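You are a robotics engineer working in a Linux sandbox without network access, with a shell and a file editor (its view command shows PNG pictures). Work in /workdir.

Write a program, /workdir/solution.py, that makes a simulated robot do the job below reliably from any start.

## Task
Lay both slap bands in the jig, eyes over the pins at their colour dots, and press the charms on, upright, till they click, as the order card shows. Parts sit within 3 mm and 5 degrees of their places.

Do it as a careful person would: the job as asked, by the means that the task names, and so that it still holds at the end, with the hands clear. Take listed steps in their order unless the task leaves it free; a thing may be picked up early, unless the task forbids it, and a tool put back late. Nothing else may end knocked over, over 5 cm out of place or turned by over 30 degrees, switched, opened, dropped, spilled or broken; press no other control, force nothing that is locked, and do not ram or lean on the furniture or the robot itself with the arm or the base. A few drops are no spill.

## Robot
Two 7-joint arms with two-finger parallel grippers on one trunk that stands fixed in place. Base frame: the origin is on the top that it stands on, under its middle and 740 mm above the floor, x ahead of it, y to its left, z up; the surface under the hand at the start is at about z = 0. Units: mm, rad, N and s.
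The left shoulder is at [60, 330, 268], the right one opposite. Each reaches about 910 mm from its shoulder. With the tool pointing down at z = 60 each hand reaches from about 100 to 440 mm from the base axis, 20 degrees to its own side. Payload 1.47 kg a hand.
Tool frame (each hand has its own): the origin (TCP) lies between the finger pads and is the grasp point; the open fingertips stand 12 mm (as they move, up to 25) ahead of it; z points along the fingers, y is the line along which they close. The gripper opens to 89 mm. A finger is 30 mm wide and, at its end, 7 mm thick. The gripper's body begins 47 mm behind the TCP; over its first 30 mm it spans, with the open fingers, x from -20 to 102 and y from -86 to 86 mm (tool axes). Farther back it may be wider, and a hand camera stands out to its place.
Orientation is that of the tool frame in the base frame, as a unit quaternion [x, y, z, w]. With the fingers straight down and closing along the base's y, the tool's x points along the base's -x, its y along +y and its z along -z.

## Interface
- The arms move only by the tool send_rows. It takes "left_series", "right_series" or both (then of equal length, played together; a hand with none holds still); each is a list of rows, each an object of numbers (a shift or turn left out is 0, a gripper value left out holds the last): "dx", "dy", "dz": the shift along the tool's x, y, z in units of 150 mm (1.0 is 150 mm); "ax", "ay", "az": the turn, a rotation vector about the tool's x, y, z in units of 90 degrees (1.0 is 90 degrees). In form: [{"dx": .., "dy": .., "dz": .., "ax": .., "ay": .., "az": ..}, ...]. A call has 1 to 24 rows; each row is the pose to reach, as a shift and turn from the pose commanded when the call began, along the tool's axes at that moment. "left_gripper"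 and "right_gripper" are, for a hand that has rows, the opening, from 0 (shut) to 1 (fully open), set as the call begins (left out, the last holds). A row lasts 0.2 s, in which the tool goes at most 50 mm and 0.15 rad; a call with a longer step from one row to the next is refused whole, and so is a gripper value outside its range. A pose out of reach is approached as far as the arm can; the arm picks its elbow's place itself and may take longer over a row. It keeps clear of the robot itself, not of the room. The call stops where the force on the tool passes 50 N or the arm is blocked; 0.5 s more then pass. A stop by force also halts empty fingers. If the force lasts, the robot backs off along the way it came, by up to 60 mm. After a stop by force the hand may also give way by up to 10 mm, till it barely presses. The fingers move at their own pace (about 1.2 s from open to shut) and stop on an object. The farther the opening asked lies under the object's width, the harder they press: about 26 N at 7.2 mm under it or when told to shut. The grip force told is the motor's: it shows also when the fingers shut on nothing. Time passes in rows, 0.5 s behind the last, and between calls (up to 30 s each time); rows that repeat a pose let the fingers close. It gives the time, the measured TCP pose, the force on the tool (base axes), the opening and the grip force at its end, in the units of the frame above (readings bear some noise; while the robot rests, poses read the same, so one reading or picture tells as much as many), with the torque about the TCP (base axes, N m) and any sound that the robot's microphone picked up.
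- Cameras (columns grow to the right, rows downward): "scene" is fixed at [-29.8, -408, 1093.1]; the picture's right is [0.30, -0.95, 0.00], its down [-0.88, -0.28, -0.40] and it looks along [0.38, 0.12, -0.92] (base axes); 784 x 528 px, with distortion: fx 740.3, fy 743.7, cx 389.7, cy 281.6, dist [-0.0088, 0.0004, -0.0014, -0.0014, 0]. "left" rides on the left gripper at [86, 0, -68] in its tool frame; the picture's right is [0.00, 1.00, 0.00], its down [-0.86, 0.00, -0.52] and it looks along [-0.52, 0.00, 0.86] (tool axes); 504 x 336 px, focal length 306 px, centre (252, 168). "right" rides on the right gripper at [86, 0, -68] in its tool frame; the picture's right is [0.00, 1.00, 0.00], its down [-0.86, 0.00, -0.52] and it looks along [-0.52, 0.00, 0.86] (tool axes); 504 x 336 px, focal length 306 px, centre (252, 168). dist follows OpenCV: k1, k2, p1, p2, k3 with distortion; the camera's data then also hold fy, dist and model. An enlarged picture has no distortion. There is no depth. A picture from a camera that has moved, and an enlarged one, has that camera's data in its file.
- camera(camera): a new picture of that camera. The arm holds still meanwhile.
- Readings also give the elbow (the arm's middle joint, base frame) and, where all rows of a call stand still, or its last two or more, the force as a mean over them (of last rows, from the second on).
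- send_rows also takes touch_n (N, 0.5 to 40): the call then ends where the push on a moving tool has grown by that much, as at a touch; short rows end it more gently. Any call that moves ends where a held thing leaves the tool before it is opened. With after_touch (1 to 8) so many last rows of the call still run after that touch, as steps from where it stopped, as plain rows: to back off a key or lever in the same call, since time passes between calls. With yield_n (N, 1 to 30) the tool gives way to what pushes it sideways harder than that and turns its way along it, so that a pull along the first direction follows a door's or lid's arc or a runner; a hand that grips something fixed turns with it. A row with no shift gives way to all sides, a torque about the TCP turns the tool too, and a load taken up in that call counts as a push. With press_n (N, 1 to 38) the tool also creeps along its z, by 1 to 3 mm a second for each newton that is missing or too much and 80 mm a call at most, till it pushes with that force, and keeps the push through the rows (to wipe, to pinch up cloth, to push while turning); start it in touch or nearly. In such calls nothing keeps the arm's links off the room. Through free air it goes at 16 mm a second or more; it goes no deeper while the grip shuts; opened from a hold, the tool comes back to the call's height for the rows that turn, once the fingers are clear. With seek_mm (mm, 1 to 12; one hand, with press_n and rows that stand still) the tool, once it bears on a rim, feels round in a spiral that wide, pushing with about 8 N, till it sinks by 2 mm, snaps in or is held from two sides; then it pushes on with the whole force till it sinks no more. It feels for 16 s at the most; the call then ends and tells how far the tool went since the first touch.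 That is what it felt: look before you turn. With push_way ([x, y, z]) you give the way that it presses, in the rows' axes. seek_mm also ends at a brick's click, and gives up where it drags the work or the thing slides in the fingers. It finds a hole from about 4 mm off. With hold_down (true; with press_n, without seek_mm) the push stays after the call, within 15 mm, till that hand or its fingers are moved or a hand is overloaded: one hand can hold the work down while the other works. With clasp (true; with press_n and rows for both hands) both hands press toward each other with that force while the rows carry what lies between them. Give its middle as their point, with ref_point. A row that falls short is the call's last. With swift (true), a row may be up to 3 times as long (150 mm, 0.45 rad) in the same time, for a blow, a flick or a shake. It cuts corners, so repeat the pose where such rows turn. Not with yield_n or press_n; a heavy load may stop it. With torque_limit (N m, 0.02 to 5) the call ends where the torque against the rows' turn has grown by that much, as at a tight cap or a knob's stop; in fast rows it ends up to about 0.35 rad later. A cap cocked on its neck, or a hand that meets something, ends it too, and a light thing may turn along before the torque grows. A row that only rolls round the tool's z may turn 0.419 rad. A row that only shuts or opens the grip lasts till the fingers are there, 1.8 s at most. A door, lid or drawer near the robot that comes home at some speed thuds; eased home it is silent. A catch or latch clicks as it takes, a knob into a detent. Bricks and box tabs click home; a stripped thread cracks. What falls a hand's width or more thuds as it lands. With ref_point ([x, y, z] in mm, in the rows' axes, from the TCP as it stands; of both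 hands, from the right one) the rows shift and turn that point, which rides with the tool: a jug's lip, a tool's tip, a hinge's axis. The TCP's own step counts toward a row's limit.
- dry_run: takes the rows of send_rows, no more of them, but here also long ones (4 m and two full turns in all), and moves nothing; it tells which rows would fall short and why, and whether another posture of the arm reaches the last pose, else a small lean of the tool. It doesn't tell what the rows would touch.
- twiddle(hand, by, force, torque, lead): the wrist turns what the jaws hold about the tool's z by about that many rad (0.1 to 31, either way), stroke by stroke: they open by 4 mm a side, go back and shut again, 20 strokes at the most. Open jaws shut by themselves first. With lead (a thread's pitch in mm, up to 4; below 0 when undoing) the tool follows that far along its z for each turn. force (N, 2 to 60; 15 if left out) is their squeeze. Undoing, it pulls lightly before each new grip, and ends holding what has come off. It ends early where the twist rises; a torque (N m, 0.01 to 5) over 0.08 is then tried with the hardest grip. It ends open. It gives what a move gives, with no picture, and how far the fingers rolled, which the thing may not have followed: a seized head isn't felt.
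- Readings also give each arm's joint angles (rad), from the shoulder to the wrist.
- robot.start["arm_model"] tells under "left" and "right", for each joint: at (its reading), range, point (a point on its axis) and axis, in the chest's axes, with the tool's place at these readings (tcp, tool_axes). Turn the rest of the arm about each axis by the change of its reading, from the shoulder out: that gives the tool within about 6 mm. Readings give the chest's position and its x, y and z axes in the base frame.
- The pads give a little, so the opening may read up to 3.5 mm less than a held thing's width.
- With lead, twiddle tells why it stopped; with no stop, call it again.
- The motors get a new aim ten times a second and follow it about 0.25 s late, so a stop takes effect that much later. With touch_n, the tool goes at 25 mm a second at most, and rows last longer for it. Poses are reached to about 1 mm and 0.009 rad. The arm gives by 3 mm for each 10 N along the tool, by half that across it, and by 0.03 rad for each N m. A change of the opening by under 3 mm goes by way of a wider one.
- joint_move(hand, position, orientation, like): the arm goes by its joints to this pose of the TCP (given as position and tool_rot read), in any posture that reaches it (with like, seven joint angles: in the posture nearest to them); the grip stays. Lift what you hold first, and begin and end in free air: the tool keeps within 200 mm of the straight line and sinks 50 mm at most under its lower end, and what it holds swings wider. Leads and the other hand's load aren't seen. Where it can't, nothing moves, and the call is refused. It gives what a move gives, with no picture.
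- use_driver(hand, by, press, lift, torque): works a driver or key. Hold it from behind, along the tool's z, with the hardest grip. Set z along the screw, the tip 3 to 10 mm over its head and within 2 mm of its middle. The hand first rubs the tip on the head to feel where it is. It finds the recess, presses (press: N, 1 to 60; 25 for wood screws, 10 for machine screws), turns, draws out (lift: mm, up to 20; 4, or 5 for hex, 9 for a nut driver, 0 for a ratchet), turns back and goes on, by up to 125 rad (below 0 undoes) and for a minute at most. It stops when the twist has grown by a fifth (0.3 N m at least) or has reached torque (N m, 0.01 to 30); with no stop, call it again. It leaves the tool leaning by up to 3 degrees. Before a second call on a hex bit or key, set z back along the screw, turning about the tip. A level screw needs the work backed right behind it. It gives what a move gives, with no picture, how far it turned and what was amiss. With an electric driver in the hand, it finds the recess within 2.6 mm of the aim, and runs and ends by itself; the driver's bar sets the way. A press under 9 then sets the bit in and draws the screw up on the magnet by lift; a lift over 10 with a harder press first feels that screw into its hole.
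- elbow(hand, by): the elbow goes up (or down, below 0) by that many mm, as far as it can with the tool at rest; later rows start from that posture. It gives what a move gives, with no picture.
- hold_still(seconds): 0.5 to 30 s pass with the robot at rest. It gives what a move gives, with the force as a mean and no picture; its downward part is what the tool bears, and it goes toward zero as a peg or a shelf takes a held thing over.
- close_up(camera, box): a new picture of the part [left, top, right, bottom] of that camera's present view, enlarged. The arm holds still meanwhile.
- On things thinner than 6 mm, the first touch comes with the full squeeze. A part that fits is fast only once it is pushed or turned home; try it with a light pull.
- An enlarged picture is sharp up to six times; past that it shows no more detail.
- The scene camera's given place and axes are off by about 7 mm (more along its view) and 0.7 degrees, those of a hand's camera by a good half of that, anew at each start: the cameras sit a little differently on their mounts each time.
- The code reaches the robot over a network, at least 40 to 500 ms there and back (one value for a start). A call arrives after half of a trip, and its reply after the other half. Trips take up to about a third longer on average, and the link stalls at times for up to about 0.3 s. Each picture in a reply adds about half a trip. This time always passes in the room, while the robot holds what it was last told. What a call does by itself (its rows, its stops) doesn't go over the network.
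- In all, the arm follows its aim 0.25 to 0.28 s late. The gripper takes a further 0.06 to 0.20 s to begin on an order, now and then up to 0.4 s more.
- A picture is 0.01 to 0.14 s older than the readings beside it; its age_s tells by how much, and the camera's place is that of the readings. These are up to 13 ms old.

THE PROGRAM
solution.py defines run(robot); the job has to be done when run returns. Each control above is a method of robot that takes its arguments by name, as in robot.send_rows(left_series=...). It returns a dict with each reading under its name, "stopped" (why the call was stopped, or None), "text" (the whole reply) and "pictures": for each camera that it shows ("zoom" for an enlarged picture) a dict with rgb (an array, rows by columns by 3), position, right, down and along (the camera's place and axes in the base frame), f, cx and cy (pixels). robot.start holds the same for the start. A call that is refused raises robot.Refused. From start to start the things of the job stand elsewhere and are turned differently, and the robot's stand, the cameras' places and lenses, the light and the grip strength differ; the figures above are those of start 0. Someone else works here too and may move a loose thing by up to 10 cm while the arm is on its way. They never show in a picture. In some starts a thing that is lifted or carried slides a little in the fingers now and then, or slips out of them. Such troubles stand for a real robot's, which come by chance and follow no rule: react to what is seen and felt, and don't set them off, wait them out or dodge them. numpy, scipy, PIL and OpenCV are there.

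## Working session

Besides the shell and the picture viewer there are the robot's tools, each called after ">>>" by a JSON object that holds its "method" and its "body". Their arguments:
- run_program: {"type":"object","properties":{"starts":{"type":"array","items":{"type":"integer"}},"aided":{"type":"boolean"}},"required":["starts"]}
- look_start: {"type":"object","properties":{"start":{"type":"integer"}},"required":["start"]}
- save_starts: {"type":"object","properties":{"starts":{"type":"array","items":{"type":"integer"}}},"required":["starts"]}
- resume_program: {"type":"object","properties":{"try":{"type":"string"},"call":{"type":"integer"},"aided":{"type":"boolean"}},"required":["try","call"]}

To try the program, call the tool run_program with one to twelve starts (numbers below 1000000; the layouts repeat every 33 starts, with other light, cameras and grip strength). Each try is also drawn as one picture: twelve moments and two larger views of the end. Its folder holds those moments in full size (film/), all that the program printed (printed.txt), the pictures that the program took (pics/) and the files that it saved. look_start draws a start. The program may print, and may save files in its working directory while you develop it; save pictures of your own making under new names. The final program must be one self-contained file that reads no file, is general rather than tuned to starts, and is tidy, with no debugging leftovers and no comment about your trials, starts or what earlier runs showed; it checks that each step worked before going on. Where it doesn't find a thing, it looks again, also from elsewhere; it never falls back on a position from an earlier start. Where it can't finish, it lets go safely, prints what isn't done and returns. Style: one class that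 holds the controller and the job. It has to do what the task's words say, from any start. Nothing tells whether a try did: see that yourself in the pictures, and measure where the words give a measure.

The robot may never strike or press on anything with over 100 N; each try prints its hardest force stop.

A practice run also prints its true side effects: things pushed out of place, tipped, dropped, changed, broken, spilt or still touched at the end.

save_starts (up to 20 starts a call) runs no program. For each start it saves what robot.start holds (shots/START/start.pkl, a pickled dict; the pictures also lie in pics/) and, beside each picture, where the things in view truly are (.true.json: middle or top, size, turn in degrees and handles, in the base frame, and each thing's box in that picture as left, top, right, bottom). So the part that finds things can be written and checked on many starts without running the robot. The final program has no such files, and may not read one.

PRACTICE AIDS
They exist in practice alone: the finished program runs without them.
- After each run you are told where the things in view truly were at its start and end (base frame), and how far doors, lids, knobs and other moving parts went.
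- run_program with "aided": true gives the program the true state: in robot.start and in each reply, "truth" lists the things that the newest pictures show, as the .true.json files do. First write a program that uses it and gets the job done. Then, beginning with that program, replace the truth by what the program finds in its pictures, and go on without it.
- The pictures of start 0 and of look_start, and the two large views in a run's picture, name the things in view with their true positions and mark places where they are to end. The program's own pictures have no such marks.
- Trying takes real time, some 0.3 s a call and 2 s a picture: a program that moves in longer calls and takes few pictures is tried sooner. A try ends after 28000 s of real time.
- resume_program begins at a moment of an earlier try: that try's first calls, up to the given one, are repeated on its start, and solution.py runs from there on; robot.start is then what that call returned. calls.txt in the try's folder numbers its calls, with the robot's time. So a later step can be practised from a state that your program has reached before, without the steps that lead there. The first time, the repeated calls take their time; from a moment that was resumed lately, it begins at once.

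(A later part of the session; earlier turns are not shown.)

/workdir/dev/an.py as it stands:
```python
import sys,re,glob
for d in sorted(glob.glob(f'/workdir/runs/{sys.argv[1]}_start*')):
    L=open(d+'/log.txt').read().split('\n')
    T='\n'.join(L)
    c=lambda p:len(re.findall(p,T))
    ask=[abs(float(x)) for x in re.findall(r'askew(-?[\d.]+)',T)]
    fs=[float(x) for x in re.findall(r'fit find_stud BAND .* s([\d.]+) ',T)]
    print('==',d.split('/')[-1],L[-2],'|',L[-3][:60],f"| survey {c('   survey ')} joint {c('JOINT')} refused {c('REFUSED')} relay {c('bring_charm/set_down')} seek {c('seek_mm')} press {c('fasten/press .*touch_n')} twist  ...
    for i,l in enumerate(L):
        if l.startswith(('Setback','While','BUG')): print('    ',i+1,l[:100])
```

>>> {"method": "run_program", "body": {"starts": [256,257,258,259,260,261,262,263,264,265]}}

```text
start 256: the program ran to its end; ended at 871 s after 655 calls; force stops 0; side effects: none; picture: runs/036_start256/film.png
truly, at the start (base frame, mm): band jig middle [253.0, -141.0, 14.0], turned 166.0 degrees; slap band middle [191.0, 163.0, 18.0], turned -109.0 degrees; slap band middle [163.0, -457.0, 18.0], turned -100.0 degrees; heart charm middle [501.0, -570.0, 5.0], turned 22.0 degrees; letter m charm middle [405.0, 316.0, 5.0], turned -12.0 degrees; letter a charm middle [509.0, -501.0, 5.0], turned 159.0 degrees; letter m charm middle [408.0, 203.0, 12.0], turned -71.0 degrees; letter a charm middle [326.0, -501.0, 12.0], turned -72.0 degrees; letter n charm middle [440.0, 29.0, 5.0], turned 48.0 degrees; heart charm middle [473.0, -390.0, 5.0], turned 60.0 degrees; star charm middle [287.0, 116.0, 8.0], turned -63.0 degrees; letter b charm middle [226.0, -609.0, 5.0], turned -92.0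 degrees; letter r charm middle [399.0, 143.0, 12.0], turned 50.0 degrees; letter a charm middle [325.0, -450.0, 12.0], turned -68.0 degrees; letter v charm middle [340.0, 232.0, 12.0], turned -165.0 degrees; letter o charm middle [290.0, -400.0, 9.0], turned 133.0 degrees
truly, at the end (base frame, mm): band jig middle [253.0, -141.0, 14.0], turned 166.0 degrees; slap band middle [245.0, -175.0, 22.0], turned 166.0 degrees; slap band middle [261.0, -105.0, 22.0], turned 166.0 degrees; heart charm middle [319.0, -193.0, 28.0], turned 166.0 degrees; letter m charm middle [292.0, -187.0, 28.0], turned 167.0 degrees; letter a charm middle [210.0, -167.0, 28.0], turned 166.0 degrees; letter m charm middle [237.0, -174.0, 28.0], turned 167.0 degrees; letter a charm middle [265.0, -180.0, 28.0], turned 165.0 degrees; letter n charm middle [183.0, -160.0, 28.0], turned -14.0 degrees; heart charm middle [156.0, -154.0, 28.0], turned 167.0 degrees; star charm middle [172.0, -84.0, 28.0], turned 95.0 degrees; letter b charm middle [308.0, -116.0, 28.0], turned 167.0 degrees; letter r charm middle [281.0, -110.0, 28.0], turned 167.0 degrees; letter a charm middle [253.0, -103.0, 28.0], turned 168.0 degrees; letter v charm middle [226.0, -97.0, 28.0], turned 165.0 degrees; letter o charm middle [199.0, -90.0, 28.0], turned 166.0 degrees
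Setback: the thing slipped out of the fingers
Both bands are laid and all charms are on.
real 1133 sim 871.0

start 257: the program ran to its end; ended at 1208 s after 878 calls; force stops 0; side effects: none; picture: runs/036_start257/film.png
truly, at the start (base frame, mm): band jig middle [315.0, 259.0, 14.0], turned 17.0 degrees; slap band middle [156.0, 526.0, 18.0], turned -79.0 degrees; slap band middle [138.0, -19.0, 18.0], turned -81.0 degrees; heart charm middle [429.0, -170.0, 9.0], turned 144.0 degrees; letter m charm middle [504.0, 573.0, 5.0], turned 101.0 degrees; letter a charm middle [403.0, -126.0, 12.0], turned 141.0 degrees; letter m charm middle [410.0, 611.0, 12.0], turned 92.0 degrees; letter a charm middle [348.0, -140.0, 12.0], turned -119.0 degrees; letter n charm middle [524.0, 443.0, 5.0], turned 14.0 degrees; heart charm middle [507.0, 36.0, 5.0], turned 49.0 degrees; star charm middle [296.0, 554.0, 12.0], turned 5.0 degrees; letter r charm middle [377.0, 548.0, 12.0], turned -50.0 degrees; letter a charm middle [319.0, -44.0, 12.0], turned 34.0 degrees; letter v charm middle [295.0, 625.0, 9.0], turned -3.0 degrees; letter o charm middle [345.0, -1.0, 12.0], turned -6.0 degrees; star charm middle [318.0, 503.0, 12.0], turned -106.0 degrees
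truly, at the end (base frame, mm): band jig middle [315.0, 259.0, 14.0], turned 17.0 degrees; slap band middle [305.0, 294.0, 22.0], turned 17.0 degrees; slap band middle [325.0, 225.0, 22.0], turned 17.0 degrees; heart charm middle [393.0, 321.0, 28.0], turned 15.0 degrees; letter m charm middle [313.0, 297.0, 28.0], turned 17.0 degrees; letter a charm middle [340.0, 305.0, 28.0], turned 17.0 degrees; letter m charm middle [259.0, 280.0, 28.0], turned 16.0 degrees; letter a charm middle [286.0, 289.0, 28.0], turned 18.0 degrees; letter n charm middle [366.0, 313.0, 28.0], turned 17.0 degrees; heart charm middle [232.0, 272.0, 28.0], turned 15.0 degrees; star charm middle [413.0, 251.0, 28.0], turned -55.0 degrees; letter b charm middle [279.0, 211.0, 28.0], turned 17.0 degrees; letter r charm middle [306.0, 219.0, 28.0], turned 17.0 degrees; letter a charm middle [332.0, 227.0, 28.0], turned 17.0 degrees; letter v charm middle [359.0, 235.0, 28.0], turned 17.0 degrees; letter o charm middle [386.0, 243.0, 28.0], turned 16.0 degrees
Setback: the thing slipped out of the fingers
Setback: HOOK drop
Setback: the thing is not in the fingers
Setback: HOOK drop
Setback: HOOK drop
Setback: HOOK drop
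Setback: the thing slipped out of the fingers
Both bands are laid and all charms are on.
real 1488 sim 1207.4

start 258: the program ran to its end; ended at 958 s after 761 calls; force stops 0; side effects: none; picture: runs/036_start258/film.png
truly, at the start (base frame, mm): band jig middle [292.0, -180.0, 14.0], turned 19.0 degrees; slap band middle [222.0, 177.0, 18.0], turned -90.0 degrees; slap band middle [195.0, -449.0, 18.0], turned -115.0 degrees; heart charm middle [539.0, -527.0, 5.0], turned 98.0 degrees; letter m charm middle [549.0, 170.0, 5.0], turned 71.0 degrees; letter a charm middle [376.0, -519.0, 12.0], turned -28.0 degrees; letter m charm middle [457.0, 203.0, 5.0], turned 114.0 degrees; letter a charm middle [301.0, -513.0, 12.0], turned -171.0 degrees; letter n charm middle [371.0, -27.0, 5.0], turned 88.0 degrees; heart charm middle [464.0, -325.0, 5.0], turned 30.0 degrees; star charm middle [353.0, 151.0, 12.0], turned 21.0 degrees; letter b charm middle [450.0, -512.0, 5.0], turned -148.0 degrees; letter r charm middle [463.0, 88.0, 5.0], turned -163.0 degrees; letter a charm middle [289.0, -454.0, 12.0], turned 154.0 degrees; letter v charm middle [299.0, 204.0, 12.0], turned -32.0 degrees; letter o charm middle [318.0, -417.0, 12.0], turned -43.0 degrees
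truly, at the end (base frame, mm): band jig middle [292.0, -180.0, 14.0], turned 19.0 degrees; slap band middle [281.0, -146.0, 22.0], turned 19.0 degrees; slap band middle [304.0, -214.0, 22.0], turned 19.0 degrees; heart charm middle [209.0, -171.0, 28.0], turned 20.0 degrees; letter m charm middle [288.0, -144.0, 28.0], turned 19.0 degrees; letter a charm middle [262.0, -153.0, 28.0], turned 19.0 degrees; letter m charm middle [236.0, -162.0, 28.0], turned 19.0 degrees; letter a charm middle [315.0, -135.0, 28.0], turned 20.0 degrees; letter n charm middle [341.0, -125.0, 28.0], turned 19.0 degrees; heart charm middle [368.0, -116.0, 28.0], turned 19.0 degrees; star charm middle [391.0, -184.0, 28.0], turned 19.0 degrees; letter b charm middle [259.0, -230.0, 28.0], turned 19.0 degrees; letter r charm middle [286.0, -221.0, 28.0], turned 19.0 degrees; letter a charm middle [312.0, -212.0, 28.0], turned 18.0 degrees; letter v charm middle [338.0, -203.0, 28.0], turned 19.0 degrees; letter o charm middle [365.0, -194.0, 28.0], turned 18.0 degrees
Setback: HOOK drop
Setback: the thing is not in the fingers
Setback: HOOK drop
Both bands are laid and all charms are on.
real 1287 sim 957.6

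start 259: the program ran to its end; ended at 1687 s after 1076 calls; force stops 0; side effects: none; picture: runs/036_start259/film.png
truly, at the start (base frame, mm): band jig middle [330.0, -233.0, 14.0], turned 145.0 degrees; slap band middle [121.0, -74.0, 18.0], turned -85.0 degrees; slap band middle [171.0, -566.0, 18.0], turned -59.0 degrees; heart charm middle [373.0, -690.0, 5.0], turned 4.0 degrees; letter m charm middle [292.0, 224.0, 5.0], turned -158.0 degrees; letter a charm middle [420.0, -568.0, 9.0], turned -140.0 degrees; letter m charm middle [570.0, -6.0, 5.0], turned 100.0 degrees; letter a charm middle [316.0, -603.0, 12.0], turned 140.0 degrees; letter n charm middle [467.0, -13.0, 5.0], turned -93.0 degrees; heart charm middle [423.0, -467.0, 10.0], turned -2.0 degrees; star charm middle [291.0, 50.0, 10.0], turned 42.0 degrees; letter b charm middle [297.0, -714.0, 5.0], turned 94.0 degrees; letter r charm middle [380.0, 50.0, 12.0], turned -44.0 degrees; letter a charm middle [297.0, -528.0, 10.0], turned 122.0 degrees; letter v charm middle [363.0, 156.0, 12.0], turned -52.0 degrees; letter o charm middle [312.0, -474.0, 12.0], turned 32.0 degrees
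truly, at the end (base frame, mm): band jig middle [330.0, -234.0, 14.0], turned 145.0 degrees; slap band middle [310.0, -263.0, 22.0], turned 145.0 degrees; slap band middle [351.0, -204.0, 22.0], turned 145.0 degrees; heart charm middle [235.0, -210.0, 28.0], turned 144.0 degrees; letter m charm middle [349.0, -290.0, 28.0], turned 145.0 degrees; letter a charm middle [326.0, -274.0, 28.0], turned 145.0 degrees; letter m charm middle [303.0, -258.0, 28.0], turned 145.0 degrees; letter a charm middle [281.0, -242.0, 28.0], turned 145.0 degrees; letter n charm middle [258.0, -226.0, 28.0], turned -35.0 degrees; heart charm middle [372.0, -306.0, 28.0], turned 144.0 degrees; star charm middle [414.0, -248.0, 28.0], turned 145.0 degrees; letter b charm middle [391.0, -232.0, 28.0], turned 145.0 degrees; letter r charm middle [368.0, -215.0, 28.0], turned 146.0 degrees; letter a charm middle [345.0, -199.0, 28.0], turned 147.0 degrees; letter v charm middle [322.0, -183.0, 28.0], turned 146.0 degrees; letter o charm middle [299.0, -167.0, 28.0], turned 144.0 degrees
o longer where it was seen
Setback: HOOK drop
Setback: HOOK drop
Setback: HOOK drop
Setback: the thing is not in the fingers
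Setback: the thing slipped out of the fingers
Setback: the thing slipped out of the fingers
Setback: what seemed a fallen charm is none
Setback: the thing slipped out of the fingers
Setback: the thing slipped out of the fingers
Setback: a charm is no longer where it was seen
Both bands are laid and all charms are on.
real 1929 sim 1686.3

start 260: the program ran to its end; ended at 1420 s after 887 calls; force stops 0; side effects: none; picture: runs/036_start260/film.png
truly, at the start (base frame, mm): band jig middle [266.0, -176.0, 14.0], turned 0.0 degrees; slap band middle [135.0, 57.0, 18.0], turned -105.0 degrees; slap band middle [147.0, -536.0, 18.0], turned -89.0 degrees; heart charm middle [458.0, -608.0, 5.0], turned 1.0 degrees; letter m charm middle [408.0, 198.0, 5.0], turned -60.0 degrees; letter a charm middle [397.0, -633.0, 12.0], turned 16.0 degrees; letter m charm middle [502.0, 76.0, 5.0], turned -65.0 degrees; letter a charm middle [327.0, -630.0, 12.0], turned -89.0 degrees; letter n charm middle [453.0, -147.0, 5.0], turned 95.0 degrees; heart charm middle [469.0, -508.0, 5.0], turned 28.0 degrees; star charm middle [317.0, 42.0, 12.0], turned -56.0 degrees; letter b charm middle [349.0, -667.0, 12.0], turned 50.0 degrees; letter r charm middle [436.0, 60.0, 5.0], turned -86.0 degrees; letter a charm middle [293.0, -555.0, 12.0], turned 143.0 degrees; letter v charm middle [293.0, 90.0, 12.0], turned 154.0 degrees; letter o charm middle [319.0, -507.0, 12.0], turned -46.0 degrees
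truly, at the end (base frame, mm): band jig middle [263.0, -179.0, 14.0], turned 1.0 degrees; slap band middle [262.0, -143.0, 22.0], turned 1.0 degrees; slap band middle [264.0, -215.0, 22.0], turned 1.0 degrees; heart charm middle [354.0, -141.0, 28.0], turned 1.0 degrees; letter m charm middle [214.0, -145.0, 28.0], turned 1.0 degrees; letter a charm middle [272.0, -215.0, 28.0], turned 2.0 degrees; letter m charm middle [270.0, -143.0, 28.0], turned 2.0 degrees; letter a charm middle [298.0, -143.0, 28.0], turned 3.0 degrees; letter n charm middle [326.0, -142.0, 28.0], turned 2.0 degrees; heart charm middle [186.0, -145.0, 28.0], turned 1.0 degrees; star charm middle [356.0, -213.0, 28.0], turned -143.0 degrees; letter b charm middle [216.0, -217.0, 28.0], turned 2.0 degrees; letter r charm middle [244.0, -216.0, 28.0], turned 2.0 degrees; letter a charm middle [242.0, -144.0, 28.0], turned 0.0 degrees; letter v charm middle [300.0, -215.0, 28.0], turned 1.0 degrees; letter o charm middle [328.0, -214.0, 28.0], turned 1.0 degrees
Setback: HOOK drop
Setback: HOOK drop
Setback: HOOK drop
Setback: HOOK drop
Setback: the fingers came down on something
Both bands are laid and all charms are on.
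real 1682 sim 1420.1

start 261: the program ran to its end; ended at 1532 s after 1793 calls; force stops 0; side effects: ws pink1 on the floor; picture: runs/036_start261/film.png
truly, at the start (base frame, mm): band jig middle [260.0, -143.0, 14.0], turned 144.0 degrees; slap band middle [208.0, 186.0, 18.0], turned -81.0 degrees; slap band middle [182.0, -467.0, 18.0], turned -117.0 degrees; heart charm middle [501.0, -583.0, 5.0], turned -54.0 degrees; letter m charm middle [560.0, 206.0, 5.0], turned 147.0 degrees; letter a charm middle [571.0, -516.0, 5.0], turned -84.0 degrees; letter m charm middle [539.0, 164.0, 5.0], turned 170.0 degrees; letter a charm middle [328.0, -507.0, 12.0], turned -71.0 degrees; letter n charm middle [455.0, -76.0, 5.0], turned 56.0 degrees; heart charm middle [468.0, -346.0, 5.0], turned 23.0 degrees; star charm middle [314.0, 133.0, 12.0], turned 72.0 degrees; letter b charm middle [423.0, -636.0, 5.0], turned 143.0 degrees; letter r charm middle [442.0, 101.0, 5.0], turned 82.0 degrees; letter a charm middle [280.0, -490.0, 5.0], turned -101.0 degrees; letter v charm middle [326.0, 202.0, 12.0], turned -64.0 degrees; letter o charm middle [291.0, -419.0, 10.0], turned -136.0 degrees
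truly, at the end (base frame, mm): band jig middle [260.0, -143.0, 14.0], turned 145.0 degrees; slap band middle [239.0, -172.0, 22.0], turned 145.0 degrees; slap band middle [280.0, -114.0, 22.0], turned 145.0 degrees; heart charm middle [163.0, -120.0, 28.0], turned 145.0 degrees; letter m charm middle [-1135.0, -952.0, -730.0], turned 28.0 degrees; letter a charm middle [255.0, -184.0, 28.0], turned 145.0 degrees; letter m charm middle [278.0, -200.0, 28.0], turned 145.0 degrees; letter a charm middle [209.0, -152.0, 28.0], turned 146.0 degrees; letter n charm middle [186.0, -136.0, 28.0], turned -32.0 degrees; heart charm middle [301.0, -216.0, 28.0], turned 145.0 degrees; star charm middle [205.0, -61.0, 28.0], turned 73.0 degrees; letter b charm middle [320.0, -142.0, 28.0], turned 145.0 degrees; letter r charm middle [297.0, -125.0, 28.0], turned 146.0 degrees; letter a charm middle [274.0, -109.0, 28.0], turned 145.0 degrees; letter v charm middle [251.0, -93.0, 28.0], turned 145.0 degrees; letter o charm middle [228.0, -77.0, 28.0], turned 146.0 degrees
 to be drawn into the open first
Setback: HOOK drop
Setback: the thing is not in the fingers
Setback: HOOK drop
Setback: the thing is not in the fingers
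Setback: HOOK drop
Setback: the fingers came down on something
Setback: the fingers came down on something
Setback: the fingers came down on something
Setback: the fingers came down on something
Setback: a charm had to be drawn into the open first
Not done: charm 4 of band 1
real 2359 sim 1532.0

start 262: the program ran to its end; ended at 1960 s after 1220 calls; force stops 0; side effects: none; picture: runs/036_start262/film.png
truly, at the start (base frame, mm): band jig middle [309.0, 239.0, 14.0], turned 21.0 degrees; slap band middle [134.0, 525.0, 18.0], turned -101.0 degrees; slap band middle [182.0, -69.0, 18.0], turned -93.0 degrees; heart charm middle [387.0, -241.0, 5.0], turned -12.0 degrees; letter m charm middle [482.0, 708.0, 5.0], turned 108.0 degrees; letter a charm middle [542.0, -67.0, 5.0], turned -173.0 degrees; letter m charm middle [458.0, 615.0, 5.0], turned 171.0 degrees; letter a charm middle [362.0, -110.0, 12.0], turned 99.0 degrees; letter n charm middle [463.0, 415.0, 5.0], turned -163.0 degrees; heart charm middle [518.0, 32.0, 5.0], turned 161.0 degrees; star charm middle [290.0, 545.0, 9.0], turned -100.0 degrees; letter b charm middle [428.0, -238.0, 5.0], turned -158.0 degrees; letter r charm middle [380.0, 550.0, 12.0], turned -44.0 degrees; letter a charm middle [296.0, -81.0, 12.0], turned 2.0 degrees; letter v charm middle [317.0, 625.0, 12.0], turned -143.0 degrees; letter o charm middle [286.0, 12.0, 8.0], turned -56.0 degrees
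truly, at the end (base frame, mm): band jig middle [309.0, 239.0, 14.0], turned 21.0 degrees; slap band middle [297.0, 273.0, 22.0], turned 21.0 degrees; slap band middle [322.0, 205.0, 22.0], turned 21.0 degrees; heart charm middle [383.0, 305.0, 28.0], turned 21.0 degrees; letter m charm middle [304.0, 276.0, 28.0], turned 21.0 degrees; letter a charm middle [278.0, 266.0, 28.0], turned 21.0 degrees; letter m charm middle [252.0, 256.0, 28.0], turned 21.0 degrees; letter a charm middle [329.0, 208.0, 28.0], turned 21.0 degrees; letter n charm middle [356.0, 295.0, 28.0], turned -159.0 degrees; heart charm middle [226.0, 246.0, 28.0], turned 21.0 degrees; star charm middle [408.0, 238.0, 28.0], turned -124.0 degrees; letter b charm middle [277.0, 188.0, 28.0], turned 21.0 degrees; letter r charm middle [303.0, 198.0, 28.0], turned 21.0 degrees; letter a charm middle [330.0, 285.0, 28.0], turned 20.0 degrees; letter v charm middle [355.0, 218.0, 28.0], turned 22.0 degrees; letter o charm middle [382.0, 228.0, 28.0], turned -159.0 degrees
k: the fingers came down on something
Setback: HOOK drop
Setback: what seemed a fallen charm is none
Setback: HOOK drop
Setback: HOOK drop
Setback: HOOK drop
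Setback: the fingers came down on something
Setback: the fingers came down on something
Setback: what seemed a fallen charm is none
Setback: the move ended early: stopped in row 11 (left hand): the arm was blocked; the commanded pose is now t
Both bands are laid and all charms are on.
real 2138 sim 1959.3

start 263: the program ran to its end; ended at 1062 s after 942 calls; force stops 0; side effects: none; picture: runs/036_start263/film.png
truly, at the start (base frame, mm): band jig middle [263.0, -172.0, 14.0], turned -173.0 degrees; slap band middle [173.0, 112.0, 18.0], turned -57.0 degrees; slap band middle [180.0, -479.0, 18.0], turned -64.0 degrees; heart charm middle [428.0, -604.0, 5.0], turned -139.0 degrees; letter m charm middle [372.0, 237.0, 12.0], turned -67.0 degrees; letter a charm middle [454.0, -445.0, 5.0], turned -21.0 degrees; letter m charm middle [487.0, 123.0, 5.0], turned -171.0 degrees; letter a charm middle [333.0, -472.0, 12.0], turned -71.0 degrees; letter n charm middle [405.0, -22.0, 5.0], turned 16.0 degrees; heart charm middle [419.0, -363.0, 10.0], turned 18.0 degrees; star charm middle [318.0, 135.0, 12.0], turned -58.0 degrees; letter b charm middle [237.0, -659.0, 5.0], turned -62.0 degrees; letter r charm middle [373.0, 136.0, 12.0], turned -43.0 degrees; letter a charm middle [348.0, -424.0, 12.0], turned 85.0 degrees; letter v charm middle [355.0, 192.0, 12.0], turned 145.0 degrees; star charm middle [332.0, 27.0, 12.0], turned 141.0 degrees
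truly, at the end (base frame, mm): band jig middle [263.0, -172.0, 14.0], turned -173.0 degrees; slap band middle [268.0, -208.0, 22.0], turned -173.0 degrees; slap band middle [259.0, -137.0, 22.0], turned -173.0 degrees; heart charm middle [343.0, -199.0, 28.0], turned -173.0 degrees; letter m charm middle [260.0, -208.0, 28.0], turned -173.0 degrees; letter a charm middle [287.0, -205.0, 28.0], turned -173.0 degrees; letter m charm middle [315.0, -202.0, 28.0], turned -174.0 degrees; letter a charm middle [251.0, -138.0, 28.0], turned -172.0 degrees; letter n charm middle [204.0, -215.0, 28.0], turned 7.0 degrees; heart charm middle [176.0, -218.0, 28.0], turned -173.0 degrees; star charm middle [167.0, -147.0, 28.0], turned 42.0 degrees; letter b charm middle [306.0, -131.0, 28.0], turned -173.0 degrees; letter r charm middle [278.0, -135.0, 28.0], turned -171.0 degrees; letter a charm middle [232.0, -212.0, 28.0], turned -174.0 degrees; letter v charm middle [223.0, -141.0, 28.0], turned -172.0 degrees; letter o charm middle [195.0, -144.0, 28.0], turned 5.0 degrees
Setback: the thing is not in the fingers
Setback: HOOK drop
Setback: HOOK drop
Setback: HOOK drop
Setback: HOOK drop
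Setback: what seemed a fallen charm is none
Both bands are laid and all charms are on.
real 1477 sim 1062.2

start 264: the program ran to its end; ended at 1116 s after 977 calls; force stops 0; side effects: none; picture: runs/036_start264/film.png
truly, at the start (base frame, mm): band jig middle [260.0, -245.0, 14.0], turned 75.0 degrees; slap band middle [161.0, 47.0, 18.0], turned -62.0 degrees; slap band middle [219.0, -533.0, 18.0], turned -95.0 degrees; heart charm middle [395.0, -645.0, 12.0], turned 155.0 degrees; letter m charm middle [425.0, 218.0, 5.0], turned 164.0 degrees; letter a charm middle [452.0, -532.0, 5.0], turned 85.0 degrees; letter m charm middle [509.0, 39.0, 5.0], turned -138.0 degrees; letter a charm middle [291.0, -609.0, 10.0], turned 85.0 degrees; letter n charm middle [469.0, -144.0, 5.0], turned -148.0 degrees; heart charm middle [392.0, -505.0, 12.0], turned 10.0 degrees; star charm middle [308.0, 62.0, 12.0], turned 27.0 degrees; letter b charm middle [267.0, -713.0, 5.0], turned -75.0 degrees; letter r charm middle [459.0, -58.0, 5.0], turned 96.0 degrees; letter a charm middle [280.0, -535.0, 5.0], turned -83.0 degrees; letter v charm middle [326.0, 102.0, 12.0], turned -64.0 degrees; letter o charm middle [326.0, -498.0, 12.0], turned -45.0 degrees
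truly, at the end (base frame, mm): band jig middle [260.0, -245.0, 14.0], turned 75.0 degrees; slap band middle [225.0, -236.0, 22.0], turned 75.0 degrees; slap band middle [295.0, -255.0, 22.0], turned 75.0 degrees; heart charm middle [249.0, -147.0, 28.0], turned 75.0 degrees; letter m charm middle [227.0, -228.0, 28.0], turned 75.0 degrees; letter a charm middle [297.0, -247.0, 28.0], turned 74.0 degrees; letter m charm middle [212.0, -282.0, 28.0], turned 75.0 degrees; letter a charm middle [234.0, -201.0, 28.0], turned 73.0 degrees; letter n charm middle [242.0, -174.0, 28.0], turned -105.0 degrees; heart charm middle [205.0, -309.0, 28.0], turned 74.0 degrees; star charm middle [275.0, -328.0, 28.0], turned 2.0 degrees; letter b charm middle [282.0, -301.0, 28.0], turned 75.0 degrees; letter r charm middle [290.0, -274.0, 28.0], turned 76.0 degrees; letter a charm middle [219.0, -255.0, 28.0], turned 75.0 degrees; letter v charm middle [304.0, -220.0, 28.0], turned 75.0 degrees; letter o charm middle [312.0, -193.0, 28.0], turned 76.0 degrees
is not in the fingers
Setback: no way to the next pose
Setback: what seemed a fallen charm is none
Setback: HOOK drop
Setback: HOOK drop
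Setback: HOOK drop
Setback: HOOK drop
Setback: what seemed a fallen charm is none
Setback: the move ended early: out of reach
Setback: a charm is no longer where it was seen
Setback: the thing slipped out of the fingers
Setback: what seemed a fallen charm is none
Both bands are laid and all charms are on.
real 1507 sim 1115.7

start 265: the program ran to its end; ended at 1654 s after 1565 calls; force stops 0; side effects: none; picture: runs/036_start265/film.png
truly, at the start (base frame, mm): band jig middle [279.0, -133.0, 14.0], turned -173.0 degrees; slap band middle [215.0, 153.0, 18.0], turned -69.0 degrees; slap band middle [182.0, -408.0, 18.0], turned -83.0 degrees; heart charm middle [483.0, -634.0, 5.0], turned 14.0 degrees; letter m charm middle [437.0, 268.0, 5.0], turned -10.0 degrees; letter a charm middle [400.0, -567.0, 12.0], turned 117.0 degrees; letter m charm middle [410.0, 322.0, 5.0], turned -43.0 degrees; letter a charm middle [351.0, -511.0, 12.0], turned -63.0 degrees; letter n charm middle [485.0, 44.0, 5.0], turned 161.0 degrees; heart charm middle [408.0, -406.0, 12.0], turned -74.0 degrees; star charm middle [312.0, 160.0, 12.0], turned -179.0 degrees; letter b charm middle [235.0, -608.0, 5.0], turned -163.0 degrees; letter r charm middle [601.0, 89.0, 5.0], turned 8.0 degrees; letter a charm middle [342.0, -461.0, 12.0], turned -59.0 degrees; letter v charm middle [359.0, 254.0, 12.0], turned -86.0 degrees; letter o charm middle [352.0, -407.0, 12.0], turned -57.0 degrees
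truly, at the end (base frame, mm): band jig middle [279.0, -133.0, 14.0], turned -173.0 degrees; slap band middle [283.0, -168.0, 22.0], turned -173.0 degrees; slap band middle [275.0, -97.0, 22.0], turned -173.0 degrees; heart charm middle [358.0, -159.0, 28.0], turned -174.0 degrees; letter m charm middle [275.0, -169.0, 28.0], turned -174.0 degrees; letter a charm middle [247.0, -172.0, 28.0], turned -174.0 degrees; letter m charm middle [330.0, -163.0, 28.0], turned -173.0 degrees; letter a charm middle [302.0, -166.0, 28.0], turned -174.0 degrees; letter n charm middle [219.0, -176.0, 28.0], turned 7.0 degrees; heart charm middle [191.0, -179.0, 28.0], turned -173.0 degrees; star charm middle [184.0, -108.0, 28.0], turned -173.0 degrees; letter b charm middle [323.0, -91.0, 28.0], turned -173.0 degrees; letter r charm middle [15.0, -53.0, 5.0], turned 87.0 degrees; letter a charm middle [267.0, -98.0, 28.0], turned -173.0 degrees; letter v charm middle [240.0, -101.0, 28.0], turned -173.0 degrees; letter o charm middle [212.0, -105.0, 28.0], turned 5.0 degrees
Setback: HOOK drop
Setback: HOOK drop
Setback: HOOK drop
Setback: the thing slipped out of the fingers
Setback: HOOK drop
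Setback: the fingers came down on something
Setback: the fingers came down on something
Setback: a charm had to be drawn into the open first
Setback: what seemed a fallen charm is none
Not done: charm 3 of band 2
real 2306 sim 1654.1
```

```bash
cd /workdir; python3 dev/an.py 036 | cut -c1-170; grep -n -B6 -A3 "arm was blocked" runs/036_start262/log.txt | cut -c1-250 | head -30; grep -n -B6 "ended early" runs/036_start264/log.txt | cut -c1-250
```

```text
== 036_start256 real 1133 sim 871.0 | Both bands are laid and all charms are on. | survey 2 joint 3 refused 0 relay 3 seek 7 press 3 twist 2 bandtry 2 chkF 0 pop 0 minstu
     447 Setback: the thing slipped out of the fingers
== 036_start257 real 1488 sim 1207.4 | Both bands are laid and all charms are on. | survey 2 joint 5 refused 0 relay 4 seek 5 press 1 twist 0 bandtry 4 chkF 0 pop 0 minst
     122 Setback: the thing slipped out of the fingers
     315 Setback: HOOK drop
     500 Setback: the thing is not in the fingers
     521 Setback: HOOK drop
     546 Setback: HOOK drop
     582 Setback: HOOK drop
     761 Setback: the thing slipped out of the fingers
== 036_start258 real 1287 sim 957.6 | Both bands are laid and all charms are on. | survey 2 joint 5 refused 0 relay 2 seek 3 press 4 twist 1 bandtry 2 chkF 0 pop 0 minstu
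     429 Setback: HOOK drop
     576 Setback: the thing is not in the fingers
     759 Setback: HOOK drop
== 036_start259 real 1929 sim 1686.3 | Both bands are laid and all charms are on. | survey 3 joint 13 refused 0 relay 3 seek 10 press 1 twist 1 bandtry 2 chkF 0 pop 0 min
     259 Setback: the thing slipped out of the fingers
     294 Setback: HOOK drop
     324 Setback: the thing slipped out of the fingers
     366 Setback: a charm is no longer where it was seen
     424 Setback: HOOK drop
     447 Setback: HOOK drop
     470 Setback: HOOK drop
     492 Setback: the thing is not in the fingers
     627 Setback: the thing slipped out of the fingers
     746 Setback: the thing slipped out of the fingers
     768 Setback: what seemed a fallen charm is none
     858 Setback: the thing slipped out of the fingers
     877 Setback: the thing slipped out of the fingers
     1196 Setback: a charm is no longer where it was seen
== 036_start260 real 1682 sim 1420.1 | Both bands are laid and all charms are on. | survey 2 joint 10 refused 0 relay 3 seek 11 press 3 twist 0 bandtry 4 chkF 0 pop 0 min
     342 Setback: HOOK drop
     392 Setback: HOOK drop
     767 Setback: HOOK drop
     806 Setback: HOOK drop
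     832 Setback: the fingers came down on something
== 036_start261 real 2359 sim 1532.0 | Not done: charm 4 of band 1 | survey 10 joint 6 refused 0 relay 1 seek 9 press 0 twist 1 bandtry 4 chkF 0 pop 0 minstud 0.74
     127 Setback: the thing slipped out of the fingers
     308 Setback: HOOK drop
     353 Setback: a charm had to be drawn into the open first
     372 Setback: a charm had to be drawn into the open first
     412 Setback: HOOK drop
     547 Setback: the thing is not in the fingers
     567 Setback: HOOK drop
     589 Setback: the thing is not in the fingers
     679 Setback: HOOK drop
     736 Setback: the fingers came down on something
     884 Setback: the fingers came down on something
     908 Setback: the fingers came down on something
     928 Setback: the fingers came down on something
     946 Setback: a charm had to be drawn into the open first
== 036_start262 real 2138 sim 1959.3 | Both bands are laid and all charms are on. | survey 3 joint 6 refused 0 relay 5 seek 8 press 1 twist 1 bandtry 4 chkF 0 pop 0 minst
     304 Setback: the thing is not in the fingers
     326 Setback: the fingers came down on something
     563 Setback: HOOK drop
     592 Setback: what seemed a fallen charm is none
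     650 Setback: HOOK drop
     709 Setback: HOOK drop
     777 Setback: HOOK drop
     943 Setback: the fingers came down on something
     965 Setback: the fingers came down on something
     1013 Setback: what seemed a fallen charm is none
     1032 Setback: the move ended early: stopped in row 11 (left hand): the arm was blocked; the commanded pos
== 036_start263 real 1477 sim 1062.2 | Both bands are laid and all charms are on. | survey 3 joint 11 refused 0 relay 1 seek 3 press 2 twist 0 bandtry 3 chkF 0 pop 0 mins
     282 Setback: the thing is not in the fingers
     338 Setback: HOOK drop
     423 Setback: HOOK drop
     478 Setback: HOOK drop
     548 Setback: HOOK drop
     976 Setback: what seemed a fallen charm is none
== 036_start264 real 1507 sim 1115.7 | Both bands are laid and all charms are on. | survey 2 joint 15 refused 0 relay 6 seek 8 press 1 twist 0 bandtry 3 chkF 0 pop 0 mins
     285 Setback: no way to the next pose
     315 Setback: the thing is not in the fingers
     358 Setback: no way to the next pose
     385 Setback: what seemed a fallen charm is none
     524 Setback: HOOK drop
     592 Setback: HOOK drop
     645 Setback: HOOK drop
     687 Setback: HOOK drop
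     705 Setback: what seemed a fallen charm is none
     749 Setback: the move ended early: out of reach
     829 Setback: a charm is no longer where it was seen
     909 Setback: the thing slipped out of the fingers
     937 Setback: what seemed a fallen charm is none
== 036_start265 real 2306 sim 1654.1 | Not done: charm 3 of band 2 | survey 10 joint 6 refused 0 relay 3 seek 4 press 0 twist 1 bandtry 2 chkF 0 pop 0 minstud 0.73
     439 Setback: HOOK drop
     494 Setback: HOOK drop
     546 Setback: HOOK drop
     644 Setback: the thing slipped out of the fingers
     695 Setback: HOOK drop
     847 Setback: the fingers came down on something
     870 Setback: the fingers came down on something
     889 Setback: a charm had to be drawn into the open first
     1842 Setback: what seemed a fallen charm is none
1025-#820 t1322.2 right_charm/take L6 [480.8, 313.0, 30.1] F[0.3, -0.3, 0.5] w32.1 {'touch_n': 5.0} 
1026-#821 t1323.6 right_charm/take L2 [479.3, 313.7, 28.9] F[-0.3, 0.3, 0.4] w32.4 {'touch_n': 5.0} 
1027-#822 t1325.9 take/grip L1 [479.2, 313.6, 28.9] F[-0.8, -0.7, -0.1] w19.9 {'gripper': 0.13} 
1028-#823 dry travel/reachable ['left hand would fall short: row 15, 16 (row 15: joint 1 at its end (1 is at the shoulder); short by 19.0 mm and 0.0 rad; another posture of the arm reaches the last pose)']
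1029-#825 t1331.9 set_down/travel L20 [338.9, 156.3, 80.0] F[-0.8, -0.9, 0.1] w19.9  
1030-#826 t1337.9 set_down/travel L20 [338.5, -103.1, 81.0] F[0.3, 0.4, 0.0] w19.9  
1031:#827 t1341.1 set_down/travel L11 [471.1, -158.4, 57.9] F[-0.5, 0.3, 0.3] w19.9  ['the left forearm leant on something, up to 14 N', 'stops so far: 1', 'stopped in row 11 (left hand): the arm was blocked; the commanded pose is now the measured on
1032:Setback: the move ended early: stopped in row 11 (left hand): the arm was blocked; the commanded pose is now the measured one
1033-#829 t1346.6 set_down/travel L20 [481.2, -149.1, 82.9] F[0.4, -0.1, 0.7] w19.9  ['stops so far: 1']
1034-#830 t1348.3 set_down/travel L4 [481.5, -147.7, 54.7] F[0.1, -0.4, -0.1] w19.9  ['stops so far: 1']
1035-#831 t1351.1 put_aside/set_down L9 [481.4, -148.8, 33.3] F[-0.1, -2.1, 1.5] w19.9 {'touch_n': 3.0} ['stops so far: 1']
743-#621 t702.7 bring_charm/take L3 [309.1, 61.9, 48.5] F[-0.8, 0.1, 0.4] w32.4 {'gripper': 0.36} 
744-#622 t704.4 bring_charm/take L6 [308.1, 62.4, 34.0] F[0.2, 0.2, -0.1] w32.4 {'touch_n': 5.0} 
745-#623 t705.4 bring_charm/take L2 [307.7, 61.7, 35.0] F[-0.7, 0.5, 0.7] w32.4 {'touch_n': 5.0} 
746-#624 t707.1 take/grip L1 [307.8, 61.8, 34.9] F[0.3, 0.3, -0.6] w19.8 {'gripper': 0.13} 
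747-#625 dry travel/reachable ['left hand would fall short: row 12 (row 12: the arm would meet the other arm; short by 8.0 mm and 0.017 rad; another posture of the arm reaches the last pose)']
748-#627 t710.0 seat_charm/travel L15 [310.5, -123.4, 87.8] F[0.3, 0.3, 0.7] w19.8  ['left hand out of reach, approached as far as the arm can: row 10 (row 10: joint 1 at its end (1 is at the shoulder); short by 32.0 mm and 0.035 rad)']
749:Setback: the move ended early: out of reach
```

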